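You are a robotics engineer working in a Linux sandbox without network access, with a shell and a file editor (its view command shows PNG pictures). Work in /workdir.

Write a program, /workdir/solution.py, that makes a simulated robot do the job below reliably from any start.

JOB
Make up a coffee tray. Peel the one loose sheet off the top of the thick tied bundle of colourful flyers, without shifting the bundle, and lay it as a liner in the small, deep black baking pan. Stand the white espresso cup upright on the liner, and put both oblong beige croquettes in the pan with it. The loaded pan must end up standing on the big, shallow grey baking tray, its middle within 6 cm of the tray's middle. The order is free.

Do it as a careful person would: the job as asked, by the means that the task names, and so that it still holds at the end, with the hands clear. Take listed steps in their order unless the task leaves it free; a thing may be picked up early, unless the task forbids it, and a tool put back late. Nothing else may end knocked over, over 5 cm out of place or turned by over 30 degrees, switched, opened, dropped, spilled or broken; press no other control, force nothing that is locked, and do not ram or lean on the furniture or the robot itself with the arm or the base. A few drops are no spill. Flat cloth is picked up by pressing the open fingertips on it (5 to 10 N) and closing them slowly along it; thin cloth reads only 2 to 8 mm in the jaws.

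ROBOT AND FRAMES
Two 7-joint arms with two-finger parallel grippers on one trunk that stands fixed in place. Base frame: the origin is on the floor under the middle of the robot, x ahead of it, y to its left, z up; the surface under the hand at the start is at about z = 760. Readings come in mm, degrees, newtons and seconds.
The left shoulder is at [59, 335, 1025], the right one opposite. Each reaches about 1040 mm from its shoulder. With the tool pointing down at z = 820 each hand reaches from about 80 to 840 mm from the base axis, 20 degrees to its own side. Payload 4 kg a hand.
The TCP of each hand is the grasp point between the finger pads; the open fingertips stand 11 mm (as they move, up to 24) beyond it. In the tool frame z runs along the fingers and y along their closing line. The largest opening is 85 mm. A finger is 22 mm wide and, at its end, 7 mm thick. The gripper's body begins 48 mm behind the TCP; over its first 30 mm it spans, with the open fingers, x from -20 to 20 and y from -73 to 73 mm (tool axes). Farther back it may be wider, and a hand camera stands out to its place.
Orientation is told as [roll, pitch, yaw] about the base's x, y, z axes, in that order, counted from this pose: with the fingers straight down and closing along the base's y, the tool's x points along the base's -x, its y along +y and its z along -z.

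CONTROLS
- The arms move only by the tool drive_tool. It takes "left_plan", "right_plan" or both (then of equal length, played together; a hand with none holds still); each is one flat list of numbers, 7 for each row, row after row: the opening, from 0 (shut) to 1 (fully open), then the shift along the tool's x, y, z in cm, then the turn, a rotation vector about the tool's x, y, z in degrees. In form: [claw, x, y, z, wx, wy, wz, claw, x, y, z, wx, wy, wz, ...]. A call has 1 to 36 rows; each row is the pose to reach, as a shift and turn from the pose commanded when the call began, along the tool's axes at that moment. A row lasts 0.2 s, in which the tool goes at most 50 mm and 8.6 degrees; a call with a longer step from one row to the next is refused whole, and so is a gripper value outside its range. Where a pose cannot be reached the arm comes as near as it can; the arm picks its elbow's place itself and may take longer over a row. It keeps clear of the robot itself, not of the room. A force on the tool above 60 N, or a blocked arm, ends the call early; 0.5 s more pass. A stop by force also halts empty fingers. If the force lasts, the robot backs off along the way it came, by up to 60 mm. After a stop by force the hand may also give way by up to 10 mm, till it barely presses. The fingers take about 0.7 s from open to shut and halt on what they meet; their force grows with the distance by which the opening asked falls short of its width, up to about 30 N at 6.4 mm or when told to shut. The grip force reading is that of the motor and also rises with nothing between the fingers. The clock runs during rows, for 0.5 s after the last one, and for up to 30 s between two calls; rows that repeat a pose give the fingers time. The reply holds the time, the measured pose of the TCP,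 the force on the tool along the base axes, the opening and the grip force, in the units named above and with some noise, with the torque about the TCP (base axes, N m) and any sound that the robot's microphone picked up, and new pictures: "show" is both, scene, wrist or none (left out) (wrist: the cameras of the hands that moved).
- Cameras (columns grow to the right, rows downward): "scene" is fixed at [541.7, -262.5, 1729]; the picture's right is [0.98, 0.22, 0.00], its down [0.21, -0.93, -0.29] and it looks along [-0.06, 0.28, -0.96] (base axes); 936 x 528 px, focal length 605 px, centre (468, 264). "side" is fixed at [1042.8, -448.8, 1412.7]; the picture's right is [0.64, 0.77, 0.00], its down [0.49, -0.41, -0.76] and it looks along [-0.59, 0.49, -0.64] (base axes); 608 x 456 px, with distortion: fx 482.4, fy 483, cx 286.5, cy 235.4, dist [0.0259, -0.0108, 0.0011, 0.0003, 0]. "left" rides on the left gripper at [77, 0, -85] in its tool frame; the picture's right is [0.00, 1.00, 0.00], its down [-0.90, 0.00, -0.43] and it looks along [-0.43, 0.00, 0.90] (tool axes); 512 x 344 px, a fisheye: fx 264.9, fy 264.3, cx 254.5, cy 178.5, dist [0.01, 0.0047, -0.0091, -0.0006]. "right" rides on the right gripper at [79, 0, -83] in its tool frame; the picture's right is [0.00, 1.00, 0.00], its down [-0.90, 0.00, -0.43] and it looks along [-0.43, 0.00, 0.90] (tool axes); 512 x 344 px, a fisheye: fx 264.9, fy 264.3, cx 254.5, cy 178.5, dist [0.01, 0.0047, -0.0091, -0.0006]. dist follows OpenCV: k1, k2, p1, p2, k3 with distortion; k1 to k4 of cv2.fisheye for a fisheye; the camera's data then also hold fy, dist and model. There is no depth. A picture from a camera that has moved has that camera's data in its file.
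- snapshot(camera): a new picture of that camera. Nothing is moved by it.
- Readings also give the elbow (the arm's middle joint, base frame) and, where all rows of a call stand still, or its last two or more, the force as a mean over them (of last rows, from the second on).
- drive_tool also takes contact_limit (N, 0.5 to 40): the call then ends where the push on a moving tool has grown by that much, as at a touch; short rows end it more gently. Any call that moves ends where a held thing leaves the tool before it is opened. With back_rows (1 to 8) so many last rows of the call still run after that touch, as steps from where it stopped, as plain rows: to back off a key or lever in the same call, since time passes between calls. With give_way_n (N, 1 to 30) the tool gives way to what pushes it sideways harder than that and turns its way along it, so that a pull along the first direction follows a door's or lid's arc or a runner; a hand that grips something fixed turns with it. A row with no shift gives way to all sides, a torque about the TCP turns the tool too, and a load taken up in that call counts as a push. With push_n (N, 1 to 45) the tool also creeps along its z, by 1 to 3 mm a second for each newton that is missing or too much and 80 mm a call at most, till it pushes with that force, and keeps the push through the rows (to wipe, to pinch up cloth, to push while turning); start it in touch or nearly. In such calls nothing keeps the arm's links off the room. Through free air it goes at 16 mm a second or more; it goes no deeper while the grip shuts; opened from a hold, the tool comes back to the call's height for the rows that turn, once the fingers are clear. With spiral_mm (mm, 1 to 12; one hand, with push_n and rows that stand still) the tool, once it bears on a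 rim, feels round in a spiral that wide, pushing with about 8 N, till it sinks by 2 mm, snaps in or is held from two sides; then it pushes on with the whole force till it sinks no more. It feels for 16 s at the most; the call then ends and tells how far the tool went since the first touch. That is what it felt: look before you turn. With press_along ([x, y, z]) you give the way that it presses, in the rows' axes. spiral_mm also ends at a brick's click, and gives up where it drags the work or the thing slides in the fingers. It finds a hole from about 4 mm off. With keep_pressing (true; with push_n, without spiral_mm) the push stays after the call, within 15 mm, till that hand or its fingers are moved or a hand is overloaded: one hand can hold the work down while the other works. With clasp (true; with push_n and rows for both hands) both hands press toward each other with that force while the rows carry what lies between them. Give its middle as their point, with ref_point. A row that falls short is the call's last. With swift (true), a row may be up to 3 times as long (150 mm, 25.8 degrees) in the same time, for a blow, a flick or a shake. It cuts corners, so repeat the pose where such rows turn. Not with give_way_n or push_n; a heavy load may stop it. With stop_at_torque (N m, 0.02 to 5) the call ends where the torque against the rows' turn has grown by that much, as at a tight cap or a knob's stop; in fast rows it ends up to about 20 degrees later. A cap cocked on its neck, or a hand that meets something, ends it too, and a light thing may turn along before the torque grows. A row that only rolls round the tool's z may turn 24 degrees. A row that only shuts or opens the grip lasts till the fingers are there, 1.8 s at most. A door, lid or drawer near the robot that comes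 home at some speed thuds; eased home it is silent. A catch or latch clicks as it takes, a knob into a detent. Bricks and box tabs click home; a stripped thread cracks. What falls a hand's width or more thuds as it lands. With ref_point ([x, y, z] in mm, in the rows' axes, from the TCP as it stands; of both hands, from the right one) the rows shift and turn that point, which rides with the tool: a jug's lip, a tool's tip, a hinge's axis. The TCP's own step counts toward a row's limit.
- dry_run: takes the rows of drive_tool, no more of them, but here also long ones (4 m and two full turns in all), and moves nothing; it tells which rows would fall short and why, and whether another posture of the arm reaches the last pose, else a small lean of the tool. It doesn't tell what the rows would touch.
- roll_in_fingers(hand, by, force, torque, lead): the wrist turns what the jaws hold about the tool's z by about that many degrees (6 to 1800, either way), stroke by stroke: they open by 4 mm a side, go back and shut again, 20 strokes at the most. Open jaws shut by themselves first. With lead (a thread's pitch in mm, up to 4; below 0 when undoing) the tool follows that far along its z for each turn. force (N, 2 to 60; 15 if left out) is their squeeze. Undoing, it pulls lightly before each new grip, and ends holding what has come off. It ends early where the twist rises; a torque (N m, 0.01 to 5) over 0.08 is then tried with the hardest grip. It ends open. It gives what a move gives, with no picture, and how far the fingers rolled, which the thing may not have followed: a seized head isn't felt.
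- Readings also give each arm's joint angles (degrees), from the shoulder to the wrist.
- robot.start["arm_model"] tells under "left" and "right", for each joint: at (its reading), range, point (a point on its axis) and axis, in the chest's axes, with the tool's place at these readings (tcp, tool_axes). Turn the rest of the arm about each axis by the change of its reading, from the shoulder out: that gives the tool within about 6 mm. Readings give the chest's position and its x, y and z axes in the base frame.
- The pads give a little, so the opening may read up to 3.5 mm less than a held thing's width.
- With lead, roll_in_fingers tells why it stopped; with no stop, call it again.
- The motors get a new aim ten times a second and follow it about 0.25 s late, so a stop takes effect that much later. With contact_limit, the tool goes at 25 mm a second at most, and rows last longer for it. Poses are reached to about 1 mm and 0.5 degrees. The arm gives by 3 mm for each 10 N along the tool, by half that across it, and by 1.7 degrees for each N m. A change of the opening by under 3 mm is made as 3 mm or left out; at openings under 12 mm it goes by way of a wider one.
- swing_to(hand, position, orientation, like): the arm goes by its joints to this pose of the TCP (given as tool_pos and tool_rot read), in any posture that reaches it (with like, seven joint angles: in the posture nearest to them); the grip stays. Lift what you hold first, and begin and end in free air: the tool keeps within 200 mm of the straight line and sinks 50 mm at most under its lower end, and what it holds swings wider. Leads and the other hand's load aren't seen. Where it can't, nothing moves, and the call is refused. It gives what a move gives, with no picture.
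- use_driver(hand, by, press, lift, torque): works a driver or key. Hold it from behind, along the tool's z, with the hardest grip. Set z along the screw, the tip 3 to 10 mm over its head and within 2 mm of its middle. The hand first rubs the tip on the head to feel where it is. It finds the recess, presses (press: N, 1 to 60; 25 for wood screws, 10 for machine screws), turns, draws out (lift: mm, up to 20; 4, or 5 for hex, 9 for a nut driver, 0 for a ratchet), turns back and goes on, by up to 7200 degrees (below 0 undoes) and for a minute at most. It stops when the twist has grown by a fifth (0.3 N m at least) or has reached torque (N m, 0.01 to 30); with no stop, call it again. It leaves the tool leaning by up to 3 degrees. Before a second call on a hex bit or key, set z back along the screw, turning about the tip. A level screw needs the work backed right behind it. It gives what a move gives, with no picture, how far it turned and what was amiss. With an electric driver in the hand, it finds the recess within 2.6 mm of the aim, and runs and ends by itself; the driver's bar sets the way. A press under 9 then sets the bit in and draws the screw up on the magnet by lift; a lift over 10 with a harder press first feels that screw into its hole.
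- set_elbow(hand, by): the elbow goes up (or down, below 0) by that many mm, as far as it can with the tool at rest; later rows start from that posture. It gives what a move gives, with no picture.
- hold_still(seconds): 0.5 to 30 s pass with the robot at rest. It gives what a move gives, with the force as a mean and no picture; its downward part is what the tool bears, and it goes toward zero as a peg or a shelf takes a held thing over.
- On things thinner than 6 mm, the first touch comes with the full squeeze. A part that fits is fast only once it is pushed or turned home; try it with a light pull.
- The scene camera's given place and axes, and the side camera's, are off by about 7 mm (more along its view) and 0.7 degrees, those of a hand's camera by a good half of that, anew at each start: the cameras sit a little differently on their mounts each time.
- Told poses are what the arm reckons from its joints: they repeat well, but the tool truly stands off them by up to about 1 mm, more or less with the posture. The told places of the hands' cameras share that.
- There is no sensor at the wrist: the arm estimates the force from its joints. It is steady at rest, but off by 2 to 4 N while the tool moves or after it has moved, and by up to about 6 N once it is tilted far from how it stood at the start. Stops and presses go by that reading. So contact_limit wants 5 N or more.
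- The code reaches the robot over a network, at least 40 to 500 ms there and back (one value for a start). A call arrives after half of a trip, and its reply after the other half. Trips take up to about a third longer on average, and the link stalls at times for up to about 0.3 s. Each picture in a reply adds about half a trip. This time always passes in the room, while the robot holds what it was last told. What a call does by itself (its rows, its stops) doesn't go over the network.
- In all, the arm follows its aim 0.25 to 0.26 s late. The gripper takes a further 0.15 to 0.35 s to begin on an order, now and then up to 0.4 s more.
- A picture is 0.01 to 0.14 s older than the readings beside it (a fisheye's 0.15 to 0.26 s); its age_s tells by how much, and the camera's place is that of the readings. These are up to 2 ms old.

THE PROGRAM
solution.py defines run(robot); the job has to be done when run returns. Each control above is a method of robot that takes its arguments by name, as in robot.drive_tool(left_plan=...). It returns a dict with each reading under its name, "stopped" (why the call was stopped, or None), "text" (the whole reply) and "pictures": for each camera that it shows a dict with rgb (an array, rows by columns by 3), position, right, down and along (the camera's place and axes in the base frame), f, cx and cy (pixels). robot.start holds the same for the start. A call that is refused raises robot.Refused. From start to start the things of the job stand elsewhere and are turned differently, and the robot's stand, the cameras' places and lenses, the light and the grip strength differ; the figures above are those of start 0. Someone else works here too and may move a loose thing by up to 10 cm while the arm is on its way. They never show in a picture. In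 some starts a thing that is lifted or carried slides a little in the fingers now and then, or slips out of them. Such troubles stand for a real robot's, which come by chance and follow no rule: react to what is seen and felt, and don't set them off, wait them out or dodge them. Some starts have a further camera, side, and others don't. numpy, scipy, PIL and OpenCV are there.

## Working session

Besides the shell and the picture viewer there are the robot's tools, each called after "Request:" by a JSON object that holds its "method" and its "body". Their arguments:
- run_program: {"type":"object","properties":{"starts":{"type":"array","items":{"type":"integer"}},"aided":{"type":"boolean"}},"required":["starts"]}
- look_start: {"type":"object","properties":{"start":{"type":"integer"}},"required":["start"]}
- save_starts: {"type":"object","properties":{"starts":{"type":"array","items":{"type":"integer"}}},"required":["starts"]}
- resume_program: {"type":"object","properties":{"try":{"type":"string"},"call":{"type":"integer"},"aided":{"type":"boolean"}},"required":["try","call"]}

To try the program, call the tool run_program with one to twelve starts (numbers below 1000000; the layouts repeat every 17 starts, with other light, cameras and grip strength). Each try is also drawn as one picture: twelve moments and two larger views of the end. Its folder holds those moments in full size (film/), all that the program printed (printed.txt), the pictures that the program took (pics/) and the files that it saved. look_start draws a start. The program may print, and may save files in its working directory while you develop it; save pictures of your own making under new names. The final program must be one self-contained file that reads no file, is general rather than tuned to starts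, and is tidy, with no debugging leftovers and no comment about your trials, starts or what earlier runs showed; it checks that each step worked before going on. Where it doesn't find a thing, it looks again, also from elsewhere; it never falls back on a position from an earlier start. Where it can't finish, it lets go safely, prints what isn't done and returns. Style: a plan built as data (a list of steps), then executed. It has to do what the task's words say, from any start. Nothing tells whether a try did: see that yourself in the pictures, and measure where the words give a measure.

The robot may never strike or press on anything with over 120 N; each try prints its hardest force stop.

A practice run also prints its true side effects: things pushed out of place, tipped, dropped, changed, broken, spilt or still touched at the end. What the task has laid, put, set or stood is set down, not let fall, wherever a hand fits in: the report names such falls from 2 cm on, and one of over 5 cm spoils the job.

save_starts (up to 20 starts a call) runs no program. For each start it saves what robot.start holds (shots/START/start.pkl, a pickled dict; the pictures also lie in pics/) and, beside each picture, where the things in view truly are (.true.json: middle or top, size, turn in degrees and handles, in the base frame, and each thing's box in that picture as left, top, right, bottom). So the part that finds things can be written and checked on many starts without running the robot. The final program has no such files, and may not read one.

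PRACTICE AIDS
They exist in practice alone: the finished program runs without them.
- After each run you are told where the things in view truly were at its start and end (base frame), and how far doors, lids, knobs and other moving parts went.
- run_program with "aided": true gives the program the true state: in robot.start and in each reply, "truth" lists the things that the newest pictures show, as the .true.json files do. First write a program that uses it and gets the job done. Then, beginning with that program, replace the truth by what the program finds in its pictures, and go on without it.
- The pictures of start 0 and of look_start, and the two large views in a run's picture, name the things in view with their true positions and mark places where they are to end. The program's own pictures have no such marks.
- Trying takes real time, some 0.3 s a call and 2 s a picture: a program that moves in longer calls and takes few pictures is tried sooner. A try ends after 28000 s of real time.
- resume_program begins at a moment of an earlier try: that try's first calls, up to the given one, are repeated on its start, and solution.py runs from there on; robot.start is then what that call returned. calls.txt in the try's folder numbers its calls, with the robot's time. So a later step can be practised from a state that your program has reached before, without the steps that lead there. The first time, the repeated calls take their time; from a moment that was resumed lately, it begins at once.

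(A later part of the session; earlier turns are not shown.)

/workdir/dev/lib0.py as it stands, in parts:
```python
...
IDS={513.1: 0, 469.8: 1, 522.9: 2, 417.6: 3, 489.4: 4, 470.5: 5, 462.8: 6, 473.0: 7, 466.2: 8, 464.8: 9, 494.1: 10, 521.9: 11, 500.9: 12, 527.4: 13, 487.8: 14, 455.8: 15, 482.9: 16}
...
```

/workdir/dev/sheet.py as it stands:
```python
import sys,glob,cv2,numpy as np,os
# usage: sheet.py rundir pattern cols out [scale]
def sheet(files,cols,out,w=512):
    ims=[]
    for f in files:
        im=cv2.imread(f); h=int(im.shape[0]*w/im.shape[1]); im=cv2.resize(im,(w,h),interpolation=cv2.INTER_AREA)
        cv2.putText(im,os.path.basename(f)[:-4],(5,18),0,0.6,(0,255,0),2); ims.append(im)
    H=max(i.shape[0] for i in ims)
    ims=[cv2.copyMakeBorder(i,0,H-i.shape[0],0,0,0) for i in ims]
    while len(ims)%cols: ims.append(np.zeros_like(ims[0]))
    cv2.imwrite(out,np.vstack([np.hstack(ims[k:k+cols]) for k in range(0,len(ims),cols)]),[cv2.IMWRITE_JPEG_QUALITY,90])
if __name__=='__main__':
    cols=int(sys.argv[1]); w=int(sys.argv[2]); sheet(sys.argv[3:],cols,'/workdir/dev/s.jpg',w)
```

Request:
{"method": "run_program", "body": {"starts": [1,2,3,4,5,7], "aided": true}}

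```text
start 1: the program ran to its end; ended at 25 s after 12 calls; force stops 0; side effects: none; picture: runs/003_start1/film.png
truly, at the start (base frame, mm): coupon flyer middle [450.0, -220.0, 816.0], its own corners [[406.0, -325.0, 816.0], [515.0, -314.0, 816.0], [494.0, -115.0, 816.0], [385.0, -126.0, 816.0]], 100% lying open; baking pan middle [444.0, 181.0, 780.0], turned -175.0 degrees; espresso cup middle [460.0, -29.0, 785.0], turned 171.0 degrees; croquette middle [662.0, -226.0, 771.0], turned 119.0 degrees; croquette middle [743.0, -150.0, 773.0], turned 5.0 degrees; baking tray middle [737.0, 49.0, 770.0], turned 0.0 degrees; tied bundle of flyers middle [470.0, -220.0, 788.0], turned 0.0 degrees; table rag middle [433.0, 523.0, 764.0], its own corners [[370.0, 586.0, 761.0], [369.0, 579.0, 762.0], [373.0, 579.0, 764.0], [381.0, 584.0, 765.0]], 29% lying open; tortilla press lever middle [696.0, 540.0, 806.0], turned to -0.0 degrees (shut 0.0, open 105.0); flour canister middle [800.0, 400.0, 815.0], turned 90.0 degrees; tortilla press middle [678.0, 540.0, 795.0], turned 90.0 degrees
truly, at the end (base frame, mm): coupon flyer middle [451.0, -219.0, 819.0], its own corners [[406.0, -318.0, 816.0], [515.0, -306.0, 816.0], [495.0, -120.0, 816.0], [386.0, -132.0, 816.0]], 100% lying open; baking pan middle [444.0, 181.0, 780.0], turned -175.0 degrees; espresso cup middle [460.0, -29.0, 785.0], turned 171.0 degrees; croquette middle [662.0, -226.0, 771.0], turned 119.0 degrees; croquette middle [743.0, -150.0, 773.0], turned 5.0 degrees; baking tray middle [737.0, 49.0, 770.0], turned 0.0 degrees; tied bundle of flyers middle [470.0, -220.0, 788.0], turned 0.0 degrees; kitchen scale middle [680.0, -440.0, 769.0], turned 90.0 degrees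; kitchen scale tare button middle [766.0, -385.0, 779.0], slid to -0.0 (shut 0.0, open 2.0); table rag middle [433.0, 523.0, 764.0], its own corners [[370.0, 586.0, 761.0], [369.0, 579.0, 762.0], [373.0, 579.0, 764.0], [381.0, 584.0, 765.0]], 29% lying open; oil dish middle [830.0, -350.0, 778.0], turned -90.0 degrees; tortilla press lever middle [696.0, 540.0, 806.0], turned to -0.0 degrees (shut 0.0, open 105.0); flour canister middle [800.0, 400.0, 815.0], turned 90.0 degrees; tortilla press middle [678.0, 540.0, 795.0], turned 90.0 degrees
truly, parts that move: tortilla press lever turns from 0 (shut) to 105 (open) degrees: -0 at the start, -0 to -0 on the way, -0 at the end; kitchen scale tare button slides from 0 (shut) to 2 (open) mm: -0 at the start, -0 to -0 on the way, -0 at the end
 t 1.5 right [449.7, -219.7, 936.0] [0.0, 0.4, 5.9] F [-0.6, -2.4, 0.3] T [0.3, -0.05, 0.06] w 30.0 0.1 [-15.6, 26.7, -44.2, 102.4, 21.1, 59.9, 149.4] 
 t 2.8 right [451.0, -219.1, 848.2] [0.0, 0.3, 5.9] F [1.0, 0.1, -1.2] T [0.13, 0.07, -0.11] w 30.3 0.1 [-10.8, 34.7, -38.5, 109.3, 29.2, 46.4, 142.4] 
touch t 4.4 right [451.2, -219.9, 840.4] [0.0, 0.2, 5.9] F [0.0, -1.7, 0.8] T [0.16, -0.03, 0.02] w 30.0 0.1 [-10.4, 35.4, -37.8, 109.8, 30.0, 45.2, 141.7] stopped in row 4 (right hand): the force on the tool changed by as muc
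push t 5.7 right [451.1, -219.8, 840.3] [0.0, 0.0, 5.9] F [-0.1, -2.0, 8.4] T [0.14, 0.11, 0.01] w 30.3 0.1 [-10.4, 35.3, -37.8, 110.1, 30.2, 44.8, 141.5] 
pinch t 13.7 right [451.5, -219.3, 840.9] [-0.2, -0.1, 5.8] F [-0.9, -1.0, 8.6] T [0.01, 0.03, -0.03] w 1.5 36.9 [-10.3, 35.3, -37.8, 110.0, 30.3, 44.9, 141.3] 
lift t 16.4 right [449.4, -221.0, 912.2] [-0.1, 0.1, 5.8] F [1.1, -0.1, -2.7] T [-0.08, 0.05, -0.09] w 1.5 36.9 [-15.1, 28.6, -43.6, 105.0, 23.7, 56.0, 147.1] 
   FLYER [448.0, -221.0, 855.0] [[398.0, -270.0, 816.0], [507.0, -260.0, 816.0], [499.0, -172.0, 816.0], [389.0, -184.0, 816.0]] 904.0 0.49
down t 19.6 right [451.7, -219.0, 846.7] [-0.2, 0.1, 5.8] F [-1.5, -0.5, 0.8] T [-0.02, -0.26, 0.01] w 1.5 37.2 [-11.0, 35.0, -38.9, 109.4, 30.0, 46.3, 141.5] 
 t 22.1 right [451.7, -219.1, 847.0] [-0.1, 0.1, 5.8] F [-1.5, -0.6, 0.8] T [0.02, -0.26, 0.0] w 51.4 0.1 [-11.0, 35.0, -38.9, 109.4, 30.0, 46.3, 141.5] 
lift t 24.1 right [449.7, -221.0, 935.6] [-0.1, 0.1, 5.8] F [-1.8, -1.8, -0.7] T [0.2, -0.17, -0.12] w 51.4 0.1 [-16.5, 26.9, -45.6, 102.7, 22.1, 59.8, 148.5] 
   FLYER [451.0, -219.0, 819.0] [[406.0, -318.0, 816.0], [515.0, -306.0, 816.0], [495.0, -120.0, 816.0], [386.0, -132.0, 816.0]] 835.0 1.0

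start 2: the program ran to its end; ended at 20 s after 12 calls; force stops 0; side effects: none; picture: runs/003_start2/film.png
truly, at the start (base frame, mm): coupon flyer middle [500.0, -220.0, 816.0], its own corners [[456.0, -325.0, 816.0], [565.0, -314.0, 816.0], [544.0, -115.0, 816.0], [435.0, -126.0, 816.0]], 100% lying open; baking pan middle [486.0, 315.0, 780.0], turned -162.0 degrees; espresso cup middle [540.0, 96.0, 785.0], turned 68.0 degrees; croquette middle [716.0, -293.0, 771.0], turned -144.0 degrees; croquette middle [810.0, -117.0, 773.0], turned 18.0 degrees; baking tray middle [787.0, 49.0, 770.0], turned 0.0 degrees; tied bundle of flyers middle [520.0, -220.0, 788.0], turned 0.0 degrees; table rag middle [483.0, 523.0, 764.0], its own corners [[420.0, 586.0, 761.0], [419.0, 579.0, 762.0], [423.0, 579.0, 764.0], [431.0, 584.0, 765.0]], 29% lying open; tortilla press lever middle [746.0, 540.0, 806.0], turned to -0.0 degrees (shut 0.0, open 105.0); tortilla press middle [728.0, 540.0, 795.0], turned 90.0 degrees; flour canister middle [850.0, 400.0, 815.0], turned 90.0 degrees; kitchen scale middle [730.0, -440.0, 769.0], turned 90.0 degrees
truly, at the end (base frame, mm): coupon flyer middle [503.0, -221.0, 835.0], its own corners [[467.0, -323.0, 839.0], [568.0, -302.0, 847.0], [542.0, -127.0, 862.0], [439.0, -137.0, 846.0]], 84% lying open; baking pan middle [486.0, 315.0, 780.0], turned -162.0 degrees; espresso cup middle [540.0, 96.0, 785.0], turned 68.0 degrees; croquette middle [716.0, -293.0, 771.0], turned -144.0 degrees; croquette middle [810.0, -117.0, 773.0], turned 18.0 degrees; baking tray middle [787.0, 49.0, 770.0], turned 0.0 degrees; tied bundle of flyers middle [520.0, -220.0, 788.0], turned 0.0 degrees; table rag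 middle [483.0, 523.0, 764.0], its own corners [[420.0, 586.0, 761.0], [419.0, 579.0, 762.0], [423.0, 579.0, 764.0], [431.0, 584.0, 765.0]], 29% lying open; tortilla press lever middle [746.0, 540.0, 806.0], turned to -0.0 degrees (shut 0.0, open 105.0); tortilla press middle [728.0, 540.0, 795.0], turned 90.0 degrees; kitchen scale middle [730.0, -440.0, 769.0], turned 90.0 degrees; flour canister middle [850.0, 400.0, 815.0], turned 90.0 degrees; kitchen scale tare button middle [816.0, -385.0, 779.0], slid to -0.0 (shut 0.0, open 2.0); oil dish middle [880.0, -350.0, 778.0], turned -90.0 degrees
truly, parts that move: tortilla press lever turns from 0 (shut) to 105 (open) degrees: -0 at the start, -0 to -0 on the way, -0 at the end; kitchen scale tare button slides from 0 (shut) to 2 (open) mm: -0 at the start, -0 to -0 on the way, -0 at the end
 t 3.2 right [499.9, -219.6, 936.1] [-0.1, -0.2, -84.0] F [0.0, 0.3, 0.6] T [-0.15, 0.09, 0.11] w 40.0 0.2 [0.1, 27.5, -20.7, 93.9, 10.9, 60.7, 72.0] 
 t 4.4 right [500.1, -219.9, 848.0] [-0.2, -0.2, -83.9] F [-0.1, 0.5, 1.0] T [-0.31, -0.15, 0.09] w 40.0 0.0 [1.6, 34.8, -18.5, 100.7, 14.6, 47.1, 69.1] 
touch t 6.0 right [500.2, -220.2, 838.9] [-0.1, -0.2, -83.9] F [0.1, -0.6, 2.3] T [-0.1, -0.2, 0.01] w 40.0 0.1 [1.8, 35.6, -18.2, 101.3, 15.0, 45.6, 68.7] stopped in row 5 (right hand): the force on the tool changed by as muc
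push t 7.2 right [500.5, -220.1, 838.8] [-0.1, -0.2, -83.9] F [-1.2, -0.8, 7.8] T [-0.12, -0.12, -0.02] w 40.0 0.5 [1.8, 35.7, -18.2, 101.3, 15.0, 45.6, 68.7] 
pinch t 10.3 right [501.6, -219.9, 840.9] [0.5, 0.0, -83.9] F [0.5, 0.2, 7.3] T [-0.43, -0.23, -0.12] w 1.5 30.6 [1.6, 35.3, -18.3, 101.5, 15.0, 45.1, 68.7] 
lift t 12.9 right [499.1, -220.0, 911.9] [0.1, -0.1, -83.9] F [-0.2, 0.3, -1.7] T [-0.19, -0.2, -0.11] w 1.5 30.0 [-0.1, 29.1, -20.8, 96.5, 12.1, 56.5, 71.2] 
   FLYER [499.0, -216.0, 903.0] [[467.0, -318.0, 906.0], [542.0, -266.0, 955.0], [545.0, -123.0, 902.0], [447.0, -139.0, 922.0]] 955.0 0.63
down t 15.6 right [501.5, -219.8, 846.7] [0.1, -0.1, -83.8] F [0.1, -0.4, 1.6] T [-0.21, -0.19, 0.2] w 1.5 30.4 [1.3, 34.9, -18.8, 100.8, 14.9, 46.6, 68.9] 
 t 17.9 right [501.6, -219.9, 846.9] [0.1, -0.1, -83.8] F [0.0, -0.3, 1.5] T [-0.21, -0.2, 0.19] w 51.4 0.1 [1.3, 34.9, -18.8, 100.8, 14.9, 46.6, 68.9] 
lift t 19.7 right [499.8, -220.1, 936.4] [0.2, -0.1, -83.8] F [-0.8, 0.2, 0.5] T [-0.06, -0.13, 0.06] w 51.4 0.1 [-0.7, 27.4, -21.6, 94.3, 11.4, 60.3, 71.9] 
   FLYER [503.0, -221.0, 835.0] [[467.0, -323.0, 839.0], [568.0, -302.0, 847.0], [542.0, -127.0, 862.0], [439.0, -137.0, 846.0]] 870.0 0.84

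start 3: the program ran to its end; ended at 23 s after 12 calls; force stops 0; side effects: none; picture: runs/003_start3/film.png
truly, at the start (base frame, mm): coupon flyer middle [450.0, -270.0, 816.0], its own corners [[406.0, -375.0, 816.0], [515.0, -364.0, 816.0], [494.0, -165.0, 816.0], [385.0, -176.0, 816.0]], 100% lying open; baking pan middle [474.0, 270.0, 780.0], turned 101.0 degrees; espresso cup middle [461.0, 77.0, 785.0], turned -112.0 degrees; croquette middle [660.0, -350.0, 771.0], turned -2.0 degrees; croquette middle [713.0, -213.0, 773.0], turned 134.0 degrees; baking tray middle [737.0, 0.0, 770.0], turned 0.0 degrees; tied bundle of flyers middle [470.0, -270.0, 788.0], turned 0.0 degrees; table rag middle [433.0, 473.0, 764.0], its own corners [[370.0, 536.0, 761.0], [369.0, 529.0, 762.0], [373.0, 530.0, 764.0], [381.0, 534.0, 765.0]], 29% lying open
truly, at the end (base frame, mm): coupon flyer middle [450.0, -270.0, 816.0], its own corners [[406.0, -375.0, 816.0], [515.0, -363.0, 816.0], [494.0, -164.0, 816.0], [384.0, -176.0, 816.0]], 100% lying open; baking pan middle [474.0, 270.0, 780.0], turned 101.0 degrees; espresso cup middle [461.0, 77.0, 785.0], turned -112.0 degrees; croquette middle [660.0, -350.0, 771.0], turned -2.0 degrees; croquette middle [713.0, -213.0, 773.0], turned 134.0 degrees; baking tray middle [737.0, 0.0, 770.0], turned 0.0 degrees; tied bundle of flyers middle [470.0, -270.0, 788.0], turned 0.0 degrees; kitchen scale middle [680.0, -490.0, 769.0], turned 90.0 degrees; kitchen scale tare button middle [766.0, -435.0, 779.0], slid to -0.0 (shut 0.0, open 2.0); table rag middle [433.0, 473.0, 764.0], its own corners [[370.0, 536.0, 761.0], [369.0, 529.0, 762.0], [373.0, 530.0, 764.0], [381.0, 534.0, 765.0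]], 29% lying open; oil dish middle [830.0, -400.0, 778.0], turned -90.0 degrees
truly, parts that move: kitchen scale tare button slides from 0 (shut) to 2 (open) mm: -0 at the start, -0 to -0 on the way, -0 at the end
 t 1.7 right [450.5, -270.3, 935.6] [0.2, 0.1, 6.1] F [-0.4, -1.4, 1.3] T [0.19, -0.02, -0.1] w 18.0 0.0 [-21.7, 24.5, -41.4, 104.5, 18.6, 58.1, 159.0] 
 t 2.9 right [449.4, -270.1, 848.3] [0.1, 0.1, 6.1] F [-0.4, -1.1, -0.6] T [0.08, -0.11, -0.1] w 18.0 0.1 [-16.9, 32.5, -36.0, 111.8, 26.8, 44.1, 151.6] 
touch t 4.5 right [450.4, -270.0, 841.3] [0.1, 0.0, 6.1] F [-1.5, -0.9, 1.5] T [0.1, -0.18, -0.02] w 18.0 0.0 [-16.4, 33.4, -35.3, 112.2, 27.6, 43.0, 150.9] stopped in row 4 (right hand): the force on the tool changed by as muc
push t 5.8 right [450.6, -269.9, 841.2] [0.0, -0.1, 6.1] F [-3.1, -1.2, 8.0] T [0.05, -0.15, -0.03] w 18.0 0.0 [-16.3, 33.4, -35.3, 112.2, 27.8, 42.9, 150.8] 
pinch t 12.8 right [450.7, -269.8, 841.0] [0.0, -0.3, 6.2] F [-1.1, -1.9, 7.0] T [0.18, -0.12, -0.08] w 1.6 0.1 [-16.3, 33.3, -35.3, 112.4, 27.9, 42.7, 150.6] 
lift t 15.5 right [449.8, -270.3, 913.4] [0.0, 0.0, 6.2] F [-0.7, -0.3, 0.1] T [0.02, -0.04, -0.19] w 0.0 29.3 [-21.2, 26.5, -41.2, 106.8, 21.1, 54.5, 156.6] 
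   FLYER [450.0, -270.0, 816.0] [[406.0, -375.0, 816.0], [515.0, -363.0, 816.0], [494.0, -164.0, 816.0], [384.0, -176.0, 816.0]] 817.0 1.0
down t 18.5 right [450.5, -269.6, 846.5] [0.1, 0.1, 6.1] F [0.3, -0.8, 1.3] T [0.06, 0.1, -0.1] w 0.0 29.4 [-17.1, 33.0, -36.5, 111.7, 27.6, 44.2, 150.8] 
 t 21.0 right [450.5, -269.6, 846.8] [0.1, 0.0, 6.2] F [0.0, -0.7, 1.4] T [0.05, 0.06, -0.11] w 50.8 0.1 [-17.1, 33.0, -36.6, 111.8, 27.6, 44.2, 150.8] 
lift t 22.8 right [450.8, -270.3, 936.7] [0.0, 0.0, 6.1] F [-1.3, -0.7, 0.1] T [0.15, -0.22, -0.03] w 50.8 0.1 [-22.8, 24.8, -43.2, 104.4, 19.6, 58.5, 157.9] 
   FLYER [450.0, -270.0, 816.0] [[406.0, -375.0, 816.0], [515.0, -363.0, 816.0], [494.0, -164.0, 816.0], [384.0, -176.0, 816.0]] 817.0 1.0

start 4: the program ran to its end; ended at 22 s after 12 calls; force stops 0; side effects: none; picture: runs/003_start4/film.png
truly, at the start (base frame, mm): coupon flyer middle [500.0, -270.0, 816.0], its own corners [[456.0, -375.0, 816.0], [565.0, -364.0, 816.0], [544.0, -165.0, 816.0], [435.0, -176.0, 816.0]], 100% lying open; baking pan middle [494.0, 258.0, 780.0], turned 9.0 degrees; espresso cup middle [499.0, -45.0, 785.0], turned 63.0 degrees; croquette middle [571.0, -437.0, 771.0], turned -157.0 degrees; croquette middle [743.0, -188.0, 773.0], turned 152.0 degrees; baking tray middle [787.0, -1.0, 770.0], turned 0.0 degrees; tied bundle of flyers middle [520.0, -270.0, 788.0], turned 0.0 degrees; table rag middle [483.0, 473.0, 764.0], its own corners [[420.0, 536.0, 761.0], [419.0, 529.0, 762.0], [423.0, 529.0, 764.0], [431.0, 534.0, 765.0]], 29% lying open; tortilla press lever middle [746.0, 490.0, 806.0], turned to -0.0 degrees (shut 0.0, open 105.0); tortilla press middle [728.0, 490.0, 795.0], turned 90.0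 degrees; flour canister middle [850.0, 350.0, 815.0], turned 90.0 degrees; kitchen scale middle [730.0, -490.0, 769.0], turned 90.0 degrees
truly, at the end (base frame, mm): coupon flyer middle [502.0, -272.0, 819.0], its own corners [[457.0, -366.0, 816.0], [564.0, -354.0, 816.0], [548.0, -170.0, 816.0], [438.0, -180.0, 816.0]], 99% lying open; baking pan middle [494.0, 258.0, 780.0], turned 9.0 degrees; espresso cup middle [499.0, -45.0, 785.0], turned 63.0 degrees; croquette middle [571.0, -437.0, 771.0], turned -157.0 degrees; croquette middle [743.0, -188.0, 773.0], turned 152.0 degrees; baking tray middle [787.0, -1.0, 770.0], turned 0.0 degrees; tied bundle of flyers middle [520.0, -270.0, 788.0], turned 0.0 degrees; kitchen scale middle [730.0, -490.0, 769.0], turned 90.0 degrees; table rag middle [483.0, 473.0, 764.0], its own corners [[420.0, 536.0, 761.0], [419.0, 529.0, 762.0], [423.0, 529.0, 764.0], [431.0, 534.0, 765.0]], 29% lying open; kitchen scale tare button middle [816.0, -435.0, 779.0], slid to -0.0 (shut 0.0, open 2.0); tortilla press lever middle [746.0, 490.0, 806.0], turned to -0.0 degrees (shut 0.0, open 105.0); tortilla press middle [728.0, 490.0, 795.0], turned 90.0 degrees; oil dish middle [880.0, -400.0, 778.0], turned -90.0 degrees; flour canister middle [850.0, 350.0, 815.0], turned 90.0 degrees
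truly, parts that move: tortilla press lever turns from 0 (shut) to 105 (open) degrees: -0 at the start, -0 to -0 on the way, -0 at the end; kitchen scale tare button slides from 0 (shut) to 2 (open) mm: -0 at the start, -0 to -0 on the way, -0 at the end
 t 1.4 right [506.5, -334.1, 935.8] [0.1, 0.2, 6.0] F [1.1, 0.5, 0.2] T [-0.19, 0.16, -0.07] w 40.5 0.0 [-37.5, 38.9, -61.1, 94.4, 36.0, 68.9, 154.1] 
 t 2.5 right [506.8, -334.5, 848.1] [0.0, 0.2, 6.0] F [1.2, 0.2, -0.8] T [-0.19, 0.23, 0.01] w 40.5 0.2 [-34.0, 45.4, -54.6, 101.2, 43.5, 57.4, 148.1] 
touch t 4.1 right [507.0, -335.1, 839.3] [-0.1, 0.1, 6.0] F [0.0, 0.0, -0.8] T [-0.08, 0.03, 0.05] w 40.5 0.0 [-33.6, 46.1, -53.8, 101.8, 44.4, 56.2, 147.5] stopped in row 5 (right hand): the force on the tool changed by as muc
push t 5.2 right [507.2, -334.9, 839.1] [-0.1, 0.0, 6.0] F [-1.6, -0.7, 8.1] T [-0.09, 0.15, 0.06] w 40.7 0.1 [-33.6, 46.0, -53.8, 101.8, 44.5, 56.1, 147.4] 
pinch t 12.8 right [508.7, -334.9, 840.9] [0.2, -0.3, 6.1] F [0.2, -0.4, 8.1] T [-0.1, 0.25, 0.05] w 1.5 42.7 [-34.0, 45.9, -54.0, 101.8, 44.4, 55.9, 147.8] 
lift t 15.4 right [505.8, -335.1, 911.4] [-0.1, 0.2, 6.0] F [2.2, 0.9, -2.9] T [-0.12, 0.29, -0.18] w 1.5 43.3 [-36.7, 40.3, -59.2, 96.8, 37.7, 65.4, 152.7] 
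   FLYER [502.0, -292.0, 853.0] [[455.0, -356.0, 872.0], [560.0, -346.0, 873.0], [550.0, -205.0, 816.0], [440.0, -214.0, 816.0]] 904.0 0.73
down t 17.9 right [508.5, -334.5, 846.1] [-0.1, 0.2, 6.1] F [1.7, 1.1, -0.2] T [-0.16, 0.3, 0.06] w 1.5 43.1 [-33.7, 45.5, -54.2, 101.1, 43.5, 57.2, 148.2] 
 t 20.3 right [508.4, -334.5, 846.1] [-0.1, 0.2, 6.1] F [1.8, 1.0, -0.4] T [-0.17, 0.31, 0.06] w 51.7 0.0 [-33.7, 45.5, -54.2, 101.1, 43.6, 57.2, 148.2] 
lift t 22.1 right [506.8, -335.2, 936.2] [-0.1, 0.1, 6.0] F [0.8, -1.8, -0.4] T [0.19, 0.14, -0.09] w 51.7 0.2 [-37.3, 38.6, -60.5, 94.4, 35.7, 68.7, 154.5] 
   FLYER [502.0, -272.0, 819.0] [[457.0, -366.0, 816.0], [564.0, -354.0, 816.0], [548.0, -170.0, 816.0], [438.0, -180.0, 816.0]] 837.0 0.99

start 5: the program ran to its end; ended at 20 s after 12 calls; force stops 0; side effects: none; picture: runs/003_start5/film.png
truly, at the start (base frame, mm): coupon flyer middle [500.0, -220.0, 816.0], its own corners [[456.0, -325.0, 816.0], [565.0, -314.0, 816.0], [544.0, -115.0, 816.0], [435.0, -126.0, 816.0]], 100% lying open; baking pan middle [498.0, 321.0, 780.0], turned -11.0 degrees; espresso cup middle [481.0, -26.0, 785.0], turned 161.0 degrees; croquette middle [806.0, -134.0, 771.0], turned -46.0 degrees; croquette middle [893.0, -261.0, 773.0], turned -141.0 degrees; baking tray middle [787.0, 50.0, 770.0], turned 0.0 degrees; tied bundle of flyers middle [520.0, -220.0, 788.0], turned 0.0 degrees; table rag middle [483.0, 523.0, 764.0], its own corners [[420.0, 586.0, 761.0], [419.0, 579.0, 762.0], [423.0, 580.0, 764.0], [431.0, 584.0, 765.0]], 29% lying open
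truly, at the end (base frame, mm): coupon flyer middle [501.0, -222.0, 819.0], its own corners [[451.0, -318.0, 816.0], [561.0, -312.0, 816.0], [548.0, -123.0, 816.0], [438.0, -133.0, 816.0]], 100% lying open; baking pan middle [498.0, 321.0, 780.0], turned -11.0 degrees; espresso cup middle [481.0, -26.0, 785.0], turned 161.0 degrees; croquette middle [806.0, -134.0, 771.0], turned -46.0 degrees; croquette middle [893.0, -261.0, 773.0], turned -141.0 degrees; baking tray middle [787.0, 50.0, 770.0], turned 0.0 degrees; tied bundle of flyers middle [520.0, -220.0, 788.0], turned 0.0 degrees; kitchen scale middle [730.0, -440.0, 769.0], turned 90.0 degrees; table rag middle [483.0, 523.0, 764.0], its own corners [[420.0, 586.0, 761.0], [419.0, 579.0, 762.0], [423.0, 580.0, 764.0], [431.0, 584.0, 765.0]], 29% lying open; kitchen scale tare button middle [816.0, -385.0, 779.0], slid to -0.0 (shut 0.0, open 2.0)
truly, parts that move: kitchen scale tare button slides from 0 (shut) to 2 (open) mm: -0 at the start, -0 to -0 on the way, -0 at the end
 t 1.7 right [461.5, -224.0, 935.7] [0.1, 0.0, 6.1] F [-0.5, 1.7, -1.7] T [-0.62, 0.0, -0.09] w 40.3 0.1 [-9.3, 25.0, -33.4, 101.1, 15.7, 58.5, 156.2] 
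 t 2.9 right [463.0, -224.3, 848.4] [0.0, -0.1, 6.1] F [0.8, -0.2, -0.2] T [-0.18, 0.3, 0.0] w 40.3 0.1 [-5.9, 33.0, -29.4, 107.9, 22.4, 44.8, 150.4] 
touch t 4.7 right [462.2, -222.9, 839.3] [0.0, -0.1, 6.1] F [1.0, -0.2, 0.3] T [-0.11, 0.43, 0.16] w 40.3 0.1 [-5.3, 33.9, -28.9, 108.5, 23.2, 43.3, 149.5] stopped in row 5 (right hand): the force on the tool changed by as muc
push t 5.9 right [462.2, -223.1, 839.2] [0.0, -0.2, 6.1] F [-0.7, 0.6, 8.0] T [-0.12, 0.47, 0.13] w 40.3 0.4 [-5.4, 33.9, -28.9, 108.6, 23.2, 43.1, 149.5] 
pinch t 9.6 right [463.6, -224.1, 840.7] [0.1, -0.3, 6.1] F [0.8, -1.2, 6.8] T [-0.02, 0.35, 0.08] w 1.5 32.8 [-5.7, 33.8, -29.1, 108.5, 23.2, 43.3, 149.7] 
lift t 12.3 right [461.5, -223.7, 913.1] [0.2, -0.1, 6.0] F [0.4, -0.1, -1.7] T [0.13, 0.05, -0.01] w 1.5 32.4 [-9.5, 27.1, -33.9, 103.3, 17.9, 54.9, 154.1] 
   FLYER [499.0, -222.0, 856.0] [[445.0, -265.0, 816.0], [555.0, -268.0, 818.0], [549.0, -170.0, 816.0], [440.0, -185.0, 816.0]] 905.0 0.51
down t 15.4 right [463.7, -224.0, 846.0] [0.2, -0.1, 6.1] F [0.5, 0.0, 0.1] T [0.0, 0.16, 0.13] w 1.5 32.6 [-6.7, 33.6, -30.4, 108.0, 23.3, 44.5, 149.7] 
 t 17.9 right [463.4, -223.9, 845.8] [0.2, -0.1, 6.1] F [0.3, -0.1, 0.2] T [0.02, 0.17, 0.13] w 50.9 0.1 [-6.6, 33.6, -30.4, 108.0, 23.3, 44.5, 149.6] 
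lift t 20.0 right [462.1, -223.9, 936.0] [0.2, -0.1, 6.0] F [0.2, 0.9, -0.2] T [-0.14, 0.06, -0.06] w 50.9 0.1 [-9.9, 25.2, -34.1, 101.0, 16.0, 58.6, 156.0] 
   FLYER [501.0, -222.0, 819.0] [[451.0, -318.0, 816.0], [561.0, -312.0, 816.0], [548.0, -123.0, 816.0], [438.0, -133.0, 816.0]] 835.0 1.0

start 7: the program ran to its end; ended at 26 s after 12 calls; force stops 0; side effects: none; picture: runs/003_start7/film.png
truly, at the start (base frame, mm): coupon flyer middle [450.0, -220.0, 816.0], its own corners [[406.0, -325.0, 816.0], [515.0, -314.0, 816.0], [494.0, -115.0, 816.0], [385.0, -126.0, 816.0]], 100% lying open; baking pan middle [563.0, 282.0, 780.0], turned -91.0 degrees; espresso cup middle [446.0, 12.0, 785.0], turned -29.0 degrees; croquette middle [680.0, -177.0, 771.0], turned 139.0 degrees; croquette middle [746.0, -151.0, 773.0], turned 83.0 degrees; baking tray middle [737.0, 49.0, 770.0], turned 0.0 degrees; tied bundle of flyers middle [470.0, -220.0, 788.0], turned 0.0 degrees; table rag middle [433.0, 523.0, 764.0], its own corners [[370.0, 586.0, 761.0], [369.0, 579.0, 762.0], [373.0, 579.0, 764.0], [381.0, 584.0, 765.0]], 29% lying open; tortilla press lever middle [696.0, 540.0, 806.0], turned to -0.0 degrees (shut 0.0, open 105.0); flour canister middle [800.0, 400.0, 815.0], turned 90.0 degrees; tortilla press middle [678.0, 540.0, 795.0], turned 90.0 degrees
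truly, at the end (base frame, mm): coupon flyer middle [450.0, -220.0, 824.0], its own corners [[406.0, -322.0, 818.0], [514.0, -312.0, 817.0], [490.0, -114.0, 821.0], [383.0, -132.0, 833.0]], 99% lying open; baking pan middle [563.0, 282.0, 780.0], turned -91.0 degrees; espresso cup middle [446.0, 12.0, 785.0], turned -29.0 degrees; croquette middle [680.0, -177.0, 771.0], turned 139.0 degrees; croquette middle [746.0, -151.0, 773.0], turned 83.0 degrees; baking tray middle [737.0, 49.0, 770.0], turned 0.0 degrees; tied bundle of flyers middle [470.0, -220.0, 788.0], turned 0.0 degrees; table rag middle [433.0, 523.0, 764.0], its own corners [[370.0, 586.0, 761.0], [369.0, 579.0, 762.0], [373.0, 579.0, 764.0], [381.0, 584.0, 765.0]], 29% lying open; kitchen scale middle [680.0, -440.0, 769.0], turned 90.0 degrees; tortilla press lever middle [696.0, 540.0, 806.0], turned to -0.0 degrees (shut 0.0, open 105.0); flour canister middle [800.0, 400.0, 815.0], turned 90.0 degrees; kitchen scale tare button middle [766.0, -385.0, 779.0], slid to -0.0 (shut 0.0, open 2.0); tortilla press middle [678.0, 540.0, 795.0], turned 90.0 degrees
truly, parts that move: tortilla press lever turns from 0 (shut) to 105 (open) degrees: -0 at the start, -0 to -0 on the way, -0 at the end; kitchen scale tare button slides from 0 (shut) to 2 (open) mm: -0 at the start, -0 to -0 on the way, -0 at the end
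 t 3.1 right [424.6, -222.8, 935.5] [-0.2, 0.0, -84.2] F [-0.1, 1.3, -0.1] T [-0.23, 0.17, -0.17] w 30.4 0.1 [6.6, 17.9, -12.4, 107.7, 4.6, 55.1, 74.8] 
 t 4.5 right [425.7, -222.3, 848.0] [-0.2, -0.1, -84.0] F [1.4, -0.7, 0.6] T [0.13, 0.35, -0.14] w 30.4 0.0 [8.1, 26.9, -11.0, 114.7, 7.9, 39.4, 71.9] 
touch t 6.2 right [426.6, -222.0, 840.5] [-0.1, -0.1, -84.0] F [0.1, 1.1, 0.7] T [-0.07, 0.21, -0.01] w 30.4 0.0 [8.2, 27.8, -10.9, 115.1, 8.3, 38.0, 71.6] stopped in row 5 (right hand): the force on the tool changed by as muc
push t 7.6 right [426.6, -222.1, 840.4] [0.1, 0.0, -84.0] F [0.2, 1.4, 6.8] T [-0.09, 0.23, -0.04] w 30.4 0.3 [8.2, 27.7, -10.9, 115.3, 8.3, 37.7, 71.6] 
pinch t 15.3 right [426.7, -222.2, 842.6] [0.0, 0.2, -83.9] F [0.0, 0.4, 6.9] T [-0.08, 0.17, -0.1] w 4.8 3.1 [7.7, 27.4, -11.2, 115.2, 8.1, 38.0, 72.1] 
lift t 18.0 right [424.2, -222.5, 912.5] [-0.2, 0.2, -83.9] F [1.1, 0.9, -0.1] T [-0.15, 0.37, -0.15] w 1.5 20.9 [5.8, 20.0, -13.3, 110.0, 5.6, 50.8, 74.3] 
   FLYER [443.0, -221.0, 881.0] [[399.0, -318.0, 882.0], [498.0, -313.0, 855.0], [487.0, -121.0, 895.0], [386.0, -132.0, 877.0]] 903.0 0.81
down t 21.1 right [426.6, -222.5, 849.0] [0.2, 0.0, -83.8] F [0.3, 0.4, 0.8] T [-0.02, 0.02, 0.01] w 1.5 20.6 [7.3, 26.7, -11.9, 114.9, 8.5, 39.1, 71.5] 
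 t 23.6 right [426.9, -222.4, 849.1] [0.2, 0.0, -83.8] F [-0.1, 0.5, -0.6] T [-0.03, 0.01, -0.04] w 50.7 0.2 [7.3, 26.7, -11.9, 114.8, 8.5, 39.1, 71.6] 
lift t 25.6 right [425.2, -223.2, 935.7] [0.2, 0.0, -83.9] F [0.4, 0.0, -0.3] T [0.09, 0.12, -0.31] w 50.7 0.1 [5.0, 17.8, -14.3, 108.0, 5.3, 54.6, 74.5] 
   FLYER [450.0, -220.0, 824.0] [[406.0, -322.0, 818.0], [514.0, -312.0, 817.0], [490.0, -114.0, 821.0], [383.0, -132.0, 833.0]] 840.0 0.99
```

```bash
cd /workdir/runs; ls 003_start1/pics/*.png; python3 /workdir/dev/sheet.py 3 480 003_start{1,4,5}/pics/0{09,10,11,12,13,14,15,16}_*.png 2>&1 | tail -1; python3 /workdir/dev/sheet.py 3 480 $(for k in 1 4 5; do ls 003_start$k/pics/*.png | grep -v /000_; done)
```

```text
003_start1/pics/000_left.png
003_start1/pics/000_right.png
003_start1/pics/000_scene.png
003_start1/pics/000_side.png
003_start1/pics/009_side.png
003_start1/pics/010_right.png
003_start1/pics/015_right.png
AttributeError: 'NoneType' object has no attribute 'shape'
```

View /workdir/dev/s.jpg

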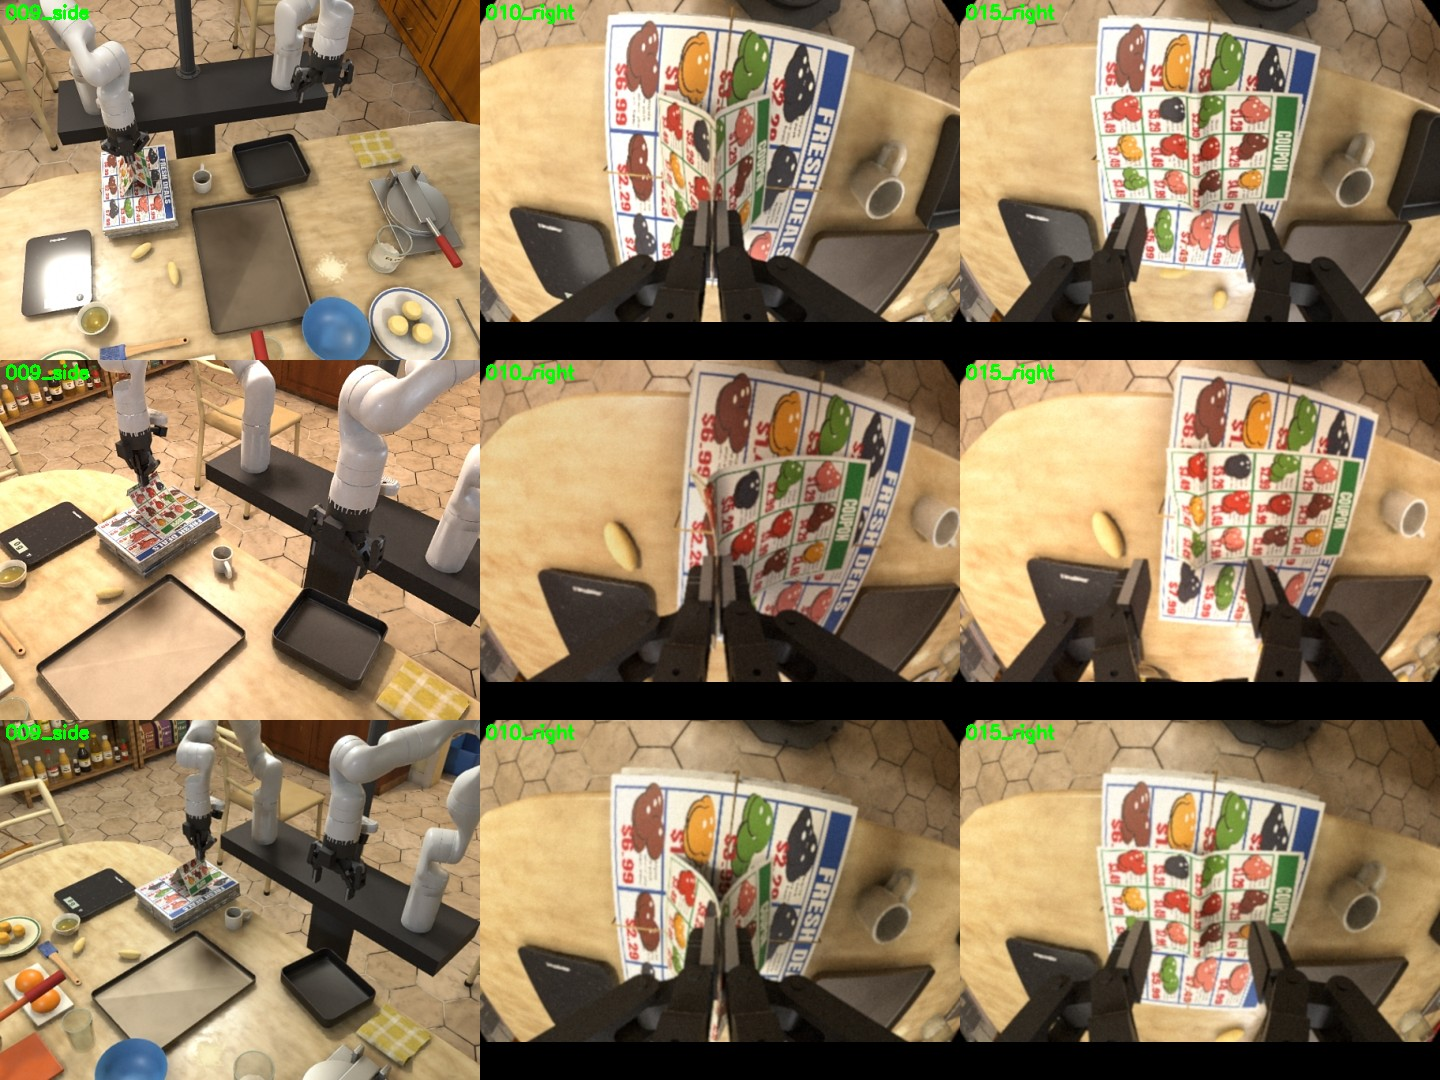

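```bash
cd /workdir; cat > dev/lib1.py <<'E'
import numpy as np, cv2, pickle
from scipy.spatial.transform import Rotation as Rot
R0=np.diag([-1.,1,-1])
LOG=open('log.txt','w')
def log(*a): print(*a,file=LOG,flush=True)
def unit(a): return np.array([np.cos(np.radians(a)),np.sin(np.radians(a))])
def heading(v): return float(np.degrees(np.arctan2(v[1],v[0])))
def wrap(a): return (a+180)%360-180
def pose(p,yaw,lean=(0,0)): return np.array([*p,yaw,*lean],float)
def axes(q): return Rot.from_rotvec(np.radians([q[5],-q[4],0])).as_matrix()@Rot.from_euler('z',q[3],degrees=True).as_matrix()@R0
class Arm:
    def __init__(s,b,h):
        s.b=b; s.h=h; s.side=1 if h=='left' else -1; s.open=85.; s.sh=np.array([59,335*s.side,1025.]); s.yaw=0.
    def rd(s,k): return s.b.last[s.h+'_'+k]
    def now(s):
        R=Rot.from_euler('xyz',s.rd('tool_rot'),degrees=True).as_matrix()@R0
        z=R[:,2]; n=np.hypot(z[0],z[1]); lean=z[:2]/max(n,1e-9)*np.degrees(np.arctan2(n,-z[2]))
        M=Rot.from_rotvec(np.radians([lean[1],-lean[0],0])).as_matrix().T@R@R0
        s.yaw+=wrap(heading(M[:,0])-s.yaw)
        return pose(s.rd('tool_pos'),s.yaw,lean)
    def fit(s,yaw,p):
        mid=heading(np.array(p[:2])-s.sh[:2])+s.side*170
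        return mid+wrap(yaw-mid)
    def ext(s,q): return np.linalg.norm(q[:3]-309*axes(q)[:,2]-s.sh)
    def go(s,*way,op=None,step=40,ang=7.5,n=None,tag='',**kw):
        q=s.now(); pts=[]
        for w in way or [q]:
            N=n or max(1,int(np.ceil(max(np.linalg.norm(w[:3]-q[:3])/step,np.linalg.norm(w[3:]-q[3:])/ang))))
            pts+=[q+(w-q)*k/N for k in range(1,N+1)]; q=w
        o0=s.open; o1=o0 if op is None else op
        ops=np.linspace(o0,o1,len(pts)+1)[1:]
        for k in range(0,len(pts),30):
            q=s.now(); R=axes(q); plan=[]
            for w,o in zip(pts[k:k+30],ops[k:k+30]):
                plan+=[o/85,*(R.T@(w[:3]-q[:3])/10),*Rot.from_matrix(R.T@axes(w)).as_rotvec(degrees=True)]
            rep=s.b.r.drive_tool(**{s.h+'_plan':[float(x) for x in plan]},**{'show':'none',**kw})
            s.open=o; s.b.last=rep; s.yaw=w[3]
            r=lambda k:rep[s.h+'_'+k]
            log(tag,'t',rep['time'],s.h,np.round(s.now(),1).tolist(),'err',np.round(np.linalg.norm(s.now()[:3]-w[:3]),1),'F',r('ft_force'),'T',r('torque'),'w',r('grip_width'),r('gripper_force'),'j',np.round(r('joint angles')).astype(int).tolist(),'ext',round(s.ext(w)),(rep['stopped'] or '')[:90],[l for l in rep['text'].split('\n') if not l.startswith(('left_','right_','chest','time','right j','left j','stopped'))] or '')
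            if rep['stopped']: break
        return rep
    def by(s,d,**kw):
        q=s.now(); q[:3]+=d; return s.go(q,**kw)
class B:
    def __init__(s,robot):
        s.r=robot; s.last=robot.start; s.truth=robot.start.get('truth'); s.L=Arm(s,'left'); s.R=Arm(s,'right')
    def snap(s,*cams):
        for c in cams:
            rep=s.r.snapshot(camera=c)
            if rep.get('truth'): s.truth=rep['truth']
        return rep
    def things(s,name): return [x for x in s.truth if x['name']==name]
    def show(s,*names):
        for n in names:
            for t in s.things(n): log('   ',{k:v for k,v in t.items() if k in('name','centre','yaw','tilt','own_corners','top_z','lies_open')})
E
grep IDS dev/lib0.py >> dev/lib1.py
cat dev/lib1.py > solution.py; cat >> solution.py <<'E'
def run(robot):
    b=B(robot); k=IDS[robot.start['left_tool_pos'][0]]; L,R=b.L,b.R
    pan=b.things('baking pan')[0]; tray=b.things('baking tray')[0]; f=b.things('coupon flyer')[0]
    pc=np.array(pan['centre'][:2]); tc=np.array(tray['centre'][:2])
    R.go(pose([400,-400,1050],-60))
    # pan: long axis heading
    la=pan['yaw']+90; tl=tray['yaw'] if abs(wrap(2*tray['yaw']))<90 else tray['yaw']+90
    tl=wrap(2*tl)/2; la=tl+wrap(2*(la-tl))/2
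    goal=tc-unit(tl)*(38 if abs(wrap(2*tray['yaw']))<90 else 10)
    if k==1: off=-98*unit(la); yaw=la+90; 
    else: off=83*unit(la+90); yaw=la+180
    g=pc+off
    L.go(pose([*g,900],yaw),op=30); b.snap('left')
    L.go(pose([*g,798],yaw),step=20,tag='down')
    L.go(op=0,n=1,tag='grip'); L.go(n=3)
    L.by([0,0,45],step=10,tag='lift'); L.go(n=4,tag='weigh'); b.snap('left','side'); b.show('baking pan')
    d=tl-la; g2=goal+Rot.from_euler('z',d,degrees=True).as_matrix()[:2,:2]@off
    L.go(pose([*g2,843],yaw+d),step=25,ang=5)
    L.go(pose([*g2,790],yaw+d),step=4,contact_limit=6,tag='set')
    L.go(op=25,n=1); L.by([0,0,100])
    b.snap('left'); b.show('baking pan')
    pan=b.things('baking pan')[0]; pc=np.array(pan['centre'][:2])
    # floor
    yaw=L.fit(90,pc)
    L.go(pose([*(pc-[60,0]),900],yaw),op=0); L.go(pose([*(pc-[60,0]),800],yaw)); L.by([0,0,-30],step=3,contact_limit=5,tag='floor'); L.by([0,0,150])
    # sheet
    c=np.array(f['centre']); e=unit(96)
    p=c[:2]+e*72; yaw=L.fit(186,p)
    L.go(pose([*p,930],yaw),op=36); b.snap('left'); L.go(pose([*p,848],yaw))
    L.by([0,0,-20],step=3,contact_limit=5,tag='touch'); L.go(n=2,push_n=7); L.go(op=0,n=5,push_n=7,tag='pinch')
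    L.go(pose([*(p-e*30),900],yaw),pose([*(p-e*90),1010],yaw),step=15,tag='peel'); b.snap('left','side'); b.show('coupon flyer')
    u=unit(tl); yaw2=yaw+wrap(tl+84); zf=766
    def tip(du,h,lean):
        q=pose([*(pc+u*du),zf+h],yaw2,u*lean); q[:3]-=24*axes(q)[:,2]; return q
    L.go(tip(62,215,25),step=25); b.snap('left','side'); b.show('coupon flyer')
    L.go(tip(62,160,25),step=10); b.snap('side'); b.show('coupon flyer')
    L.go(tip(0,95,15),step=10); b.snap('side'); b.show('coupon flyer')
    L.go(tip(-68,25,0),step=10); b.snap('side','left'); b.show('coupon flyer')
    L.go(op=25,n=1); b.snap('side'); b.show('coupon flyer')
    L.by([0,0,120],step=15); b.snap('side','left'); b.show('coupon flyer','baking pan')
E
```

```text
(no output)
```

Request:
{"method": "run_program", "body": {"starts": [1,8], "aided": true}}

```text
start 1: the program ran to its end; ended at 63 s after 43 calls; force stops 0; side effects: none; picture: runs/004_start1/film.png
truly, at the start (base frame, mm): coupon flyer middle [450.0, -220.0, 816.0], its own corners [[406.0, -325.0, 816.0], [515.0, -314.0, 816.0], [494.0, -115.0, 816.0], [385.0, -126.0, 816.0]], 100% lying open; baking pan middle [444.0, 181.0, 780.0], turned -175.0 degrees; espresso cup middle [460.0, -29.0, 785.0], turned 171.0 degrees; croquette middle [662.0, -226.0, 771.0], turned 119.0 degrees; croquette middle [743.0, -150.0, 773.0], turned 5.0 degrees; baking tray middle [737.0, 49.0, 770.0], turned 0.0 degrees; tied bundle of flyers middle [470.0, -220.0, 788.0], turned 0.0 degrees; table rag middle [433.0, 523.0, 764.0], its own corners [[370.0, 586.0, 761.0], [369.0, 579.0, 762.0], [373.0, 579.0, 764.0], [381.0, 584.0, 765.0]], 29% lying open; tortilla press lever middle [696.0, 540.0, 806.0], turned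 to -0.0 degrees (shut 0.0, open 105.0); flour canister middle [800.0, 400.0, 815.0], turned 90.0 degrees; tortilla press middle [678.0, 540.0, 795.0], turned 90.0 degrees
truly, at the end (base frame, mm): coupon flyer middle [433.0, -230.0, 819.0], its own corners [[366.0, -321.0, 816.0], [475.0, -336.0, 816.0], [499.0, -139.0, 832.0], [393.0, -127.0, 822.0]], 100% lying open; baking pan middle [700.0, 48.0, 784.0], turned -90.0 degrees; espresso cup middle [460.0, -29.0, 785.0], turned 171.0 degrees; croquette middle [662.0, -226.0, 771.0], turned 119.0 degrees; croquette middle [743.0, -150.0, 773.0], turned 5.0 degrees; baking tray middle [737.0, 49.0, 770.0], turned 0.0 degrees; tied bundle of flyers middle [470.0, -220.0, 788.0], turned 0.0 degrees; drinking glass middle [1000.0, 30.0, 805.0], turned -90.0 degrees; kitchen scale middle [680.0, -440.0, 769.0], turned 90.0 degrees; sifting bowl middle [972.0, 200.0, 790.0], turned -90.0 degrees; flour canister middle [800.0, 400.0, 815.0], turned 90.0 degrees; orange half middle [1010.0, -135.0, 789.0], turned -90.0 degrees; pastry brush middle [915.0, -240.0, 766.0], turned -90.0 degrees
truly, parts that move: tortilla press lever turns from 0 (shut) to 105 (open) degrees: -0 at the start, -0 to -0 on the way, -0 at the end; kitchen scale tare button slides from 0 (shut) to 2 (open) mm: -0 at the start, -0 to -0 on the way, -0 at the end; citrus press lever turns from 0 (shut) to 105 (open) degrees: -0 at the start, -0 to -0 on the way, -0 at the end

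start 8: the program ran to its end; ended at 80 s after 43 calls; force stops 0; side effects: none; picture: runs/004_start8/film.png
truly, at the start (base frame, mm): coupon flyer middle [450.0, -220.0, 816.0], its own corners [[406.0, -325.0, 816.0], [515.0, -314.0, 816.0], [494.0, -115.0, 816.0], [385.0, -126.0, 816.0]], 100% lying open; baking pan middle [431.0, 208.0, 780.0], turned 91.0 degrees; espresso cup middle [494.0, -3.0, 785.0], turned 175.0 degrees; croquette middle [772.0, -228.0, 771.0], turned 66.0 degrees; croquette middle [703.0, -139.0, 773.0], turned -43.0 degrees; baking tray middle [737.0, 49.0, 770.0], turned 0.0 degrees; tied bundle of flyers middle [470.0, -220.0, 788.0], turned 0.0 degrees; table rag middle [433.0, 523.0, 764.0], its own corners [[370.0, 586.0, 761.0], [369.0, 579.0, 762.0], [373.0, 579.0, 764.0], [381.0, 584.0, 765.0]], 29% lying open; kitchen scale middle [680.0, -440.0, 769.0], turned 90.0 degrees; kitchen scale tare button middle [766.0, -385.0, 779.0], slid to -0.0 (shut 0.0, open 2.0); tortilla press lever middle [696.0, 540.0, 806.0], turned to -0.0 degrees (shut 0.0, open 105.0); tortilla press middle [678.0, 540.0, 795.0], turned 90.0 degrees; flour canister middle [800.0, 400.0, 815.0], turned 90.0 degrees; oil dish middle [830.0, -350.0, 778.0], turned -90.0 degrees
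truly, at the end (base frame, mm): coupon flyer middle [434.0, -231.0, 819.0], its own corners [[369.0, -324.0, 816.0], [479.0, -336.0, 816.0], [497.0, -138.0, 833.0], [391.0, -129.0, 822.0]], 100% lying open; baking pan middle [698.0, 48.0, 784.0], turned 90.0 degrees; espresso cup middle [507.0, -10.0, 785.0], turned 137.0 degrees; croquette middle [772.0, -228.0, 771.0], turned 66.0 degrees; croquette middle [703.0, -139.0, 773.0], turned -43.0 degrees; baking tray middle [737.0, 49.0, 770.0], turned 0.0 degrees; tied bundle of flyers middle [470.0, -220.0, 788.0], turned 0.0 degrees; drinking glass middle [1000.0, 30.0, 805.0], turned -90.0 degrees; kitchen scale middle [680.0, -440.0, 769.0], turned 90.0 degrees; sifting bowl middle [972.0, 200.0, 790.0], turned -90.0 degrees; flour canister middle [800.0, 400.0, 815.0], turned 90.0 degrees; orange half middle [1010.0, -135.0, 789.0], turned -90.0 degrees; pastry brush middle [915.0, -240.0, 766.0], turned -90.0 degrees
truly, parts that move: kitchen scale tare button slides from 0 (shut) to 2 (open) mm: -0 at the start, -0 to -0 on the way, -0 at the end; tortilla press lever turns from 0 (shut) to 105 (open) degrees: -0 at the start, -0 to -0 on the way, -0 at the end; citrus press lever turns from 0 (shut) to 105 (open) degrees: -0 at the start, -0 to -0 on the way, -0 at the end
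```

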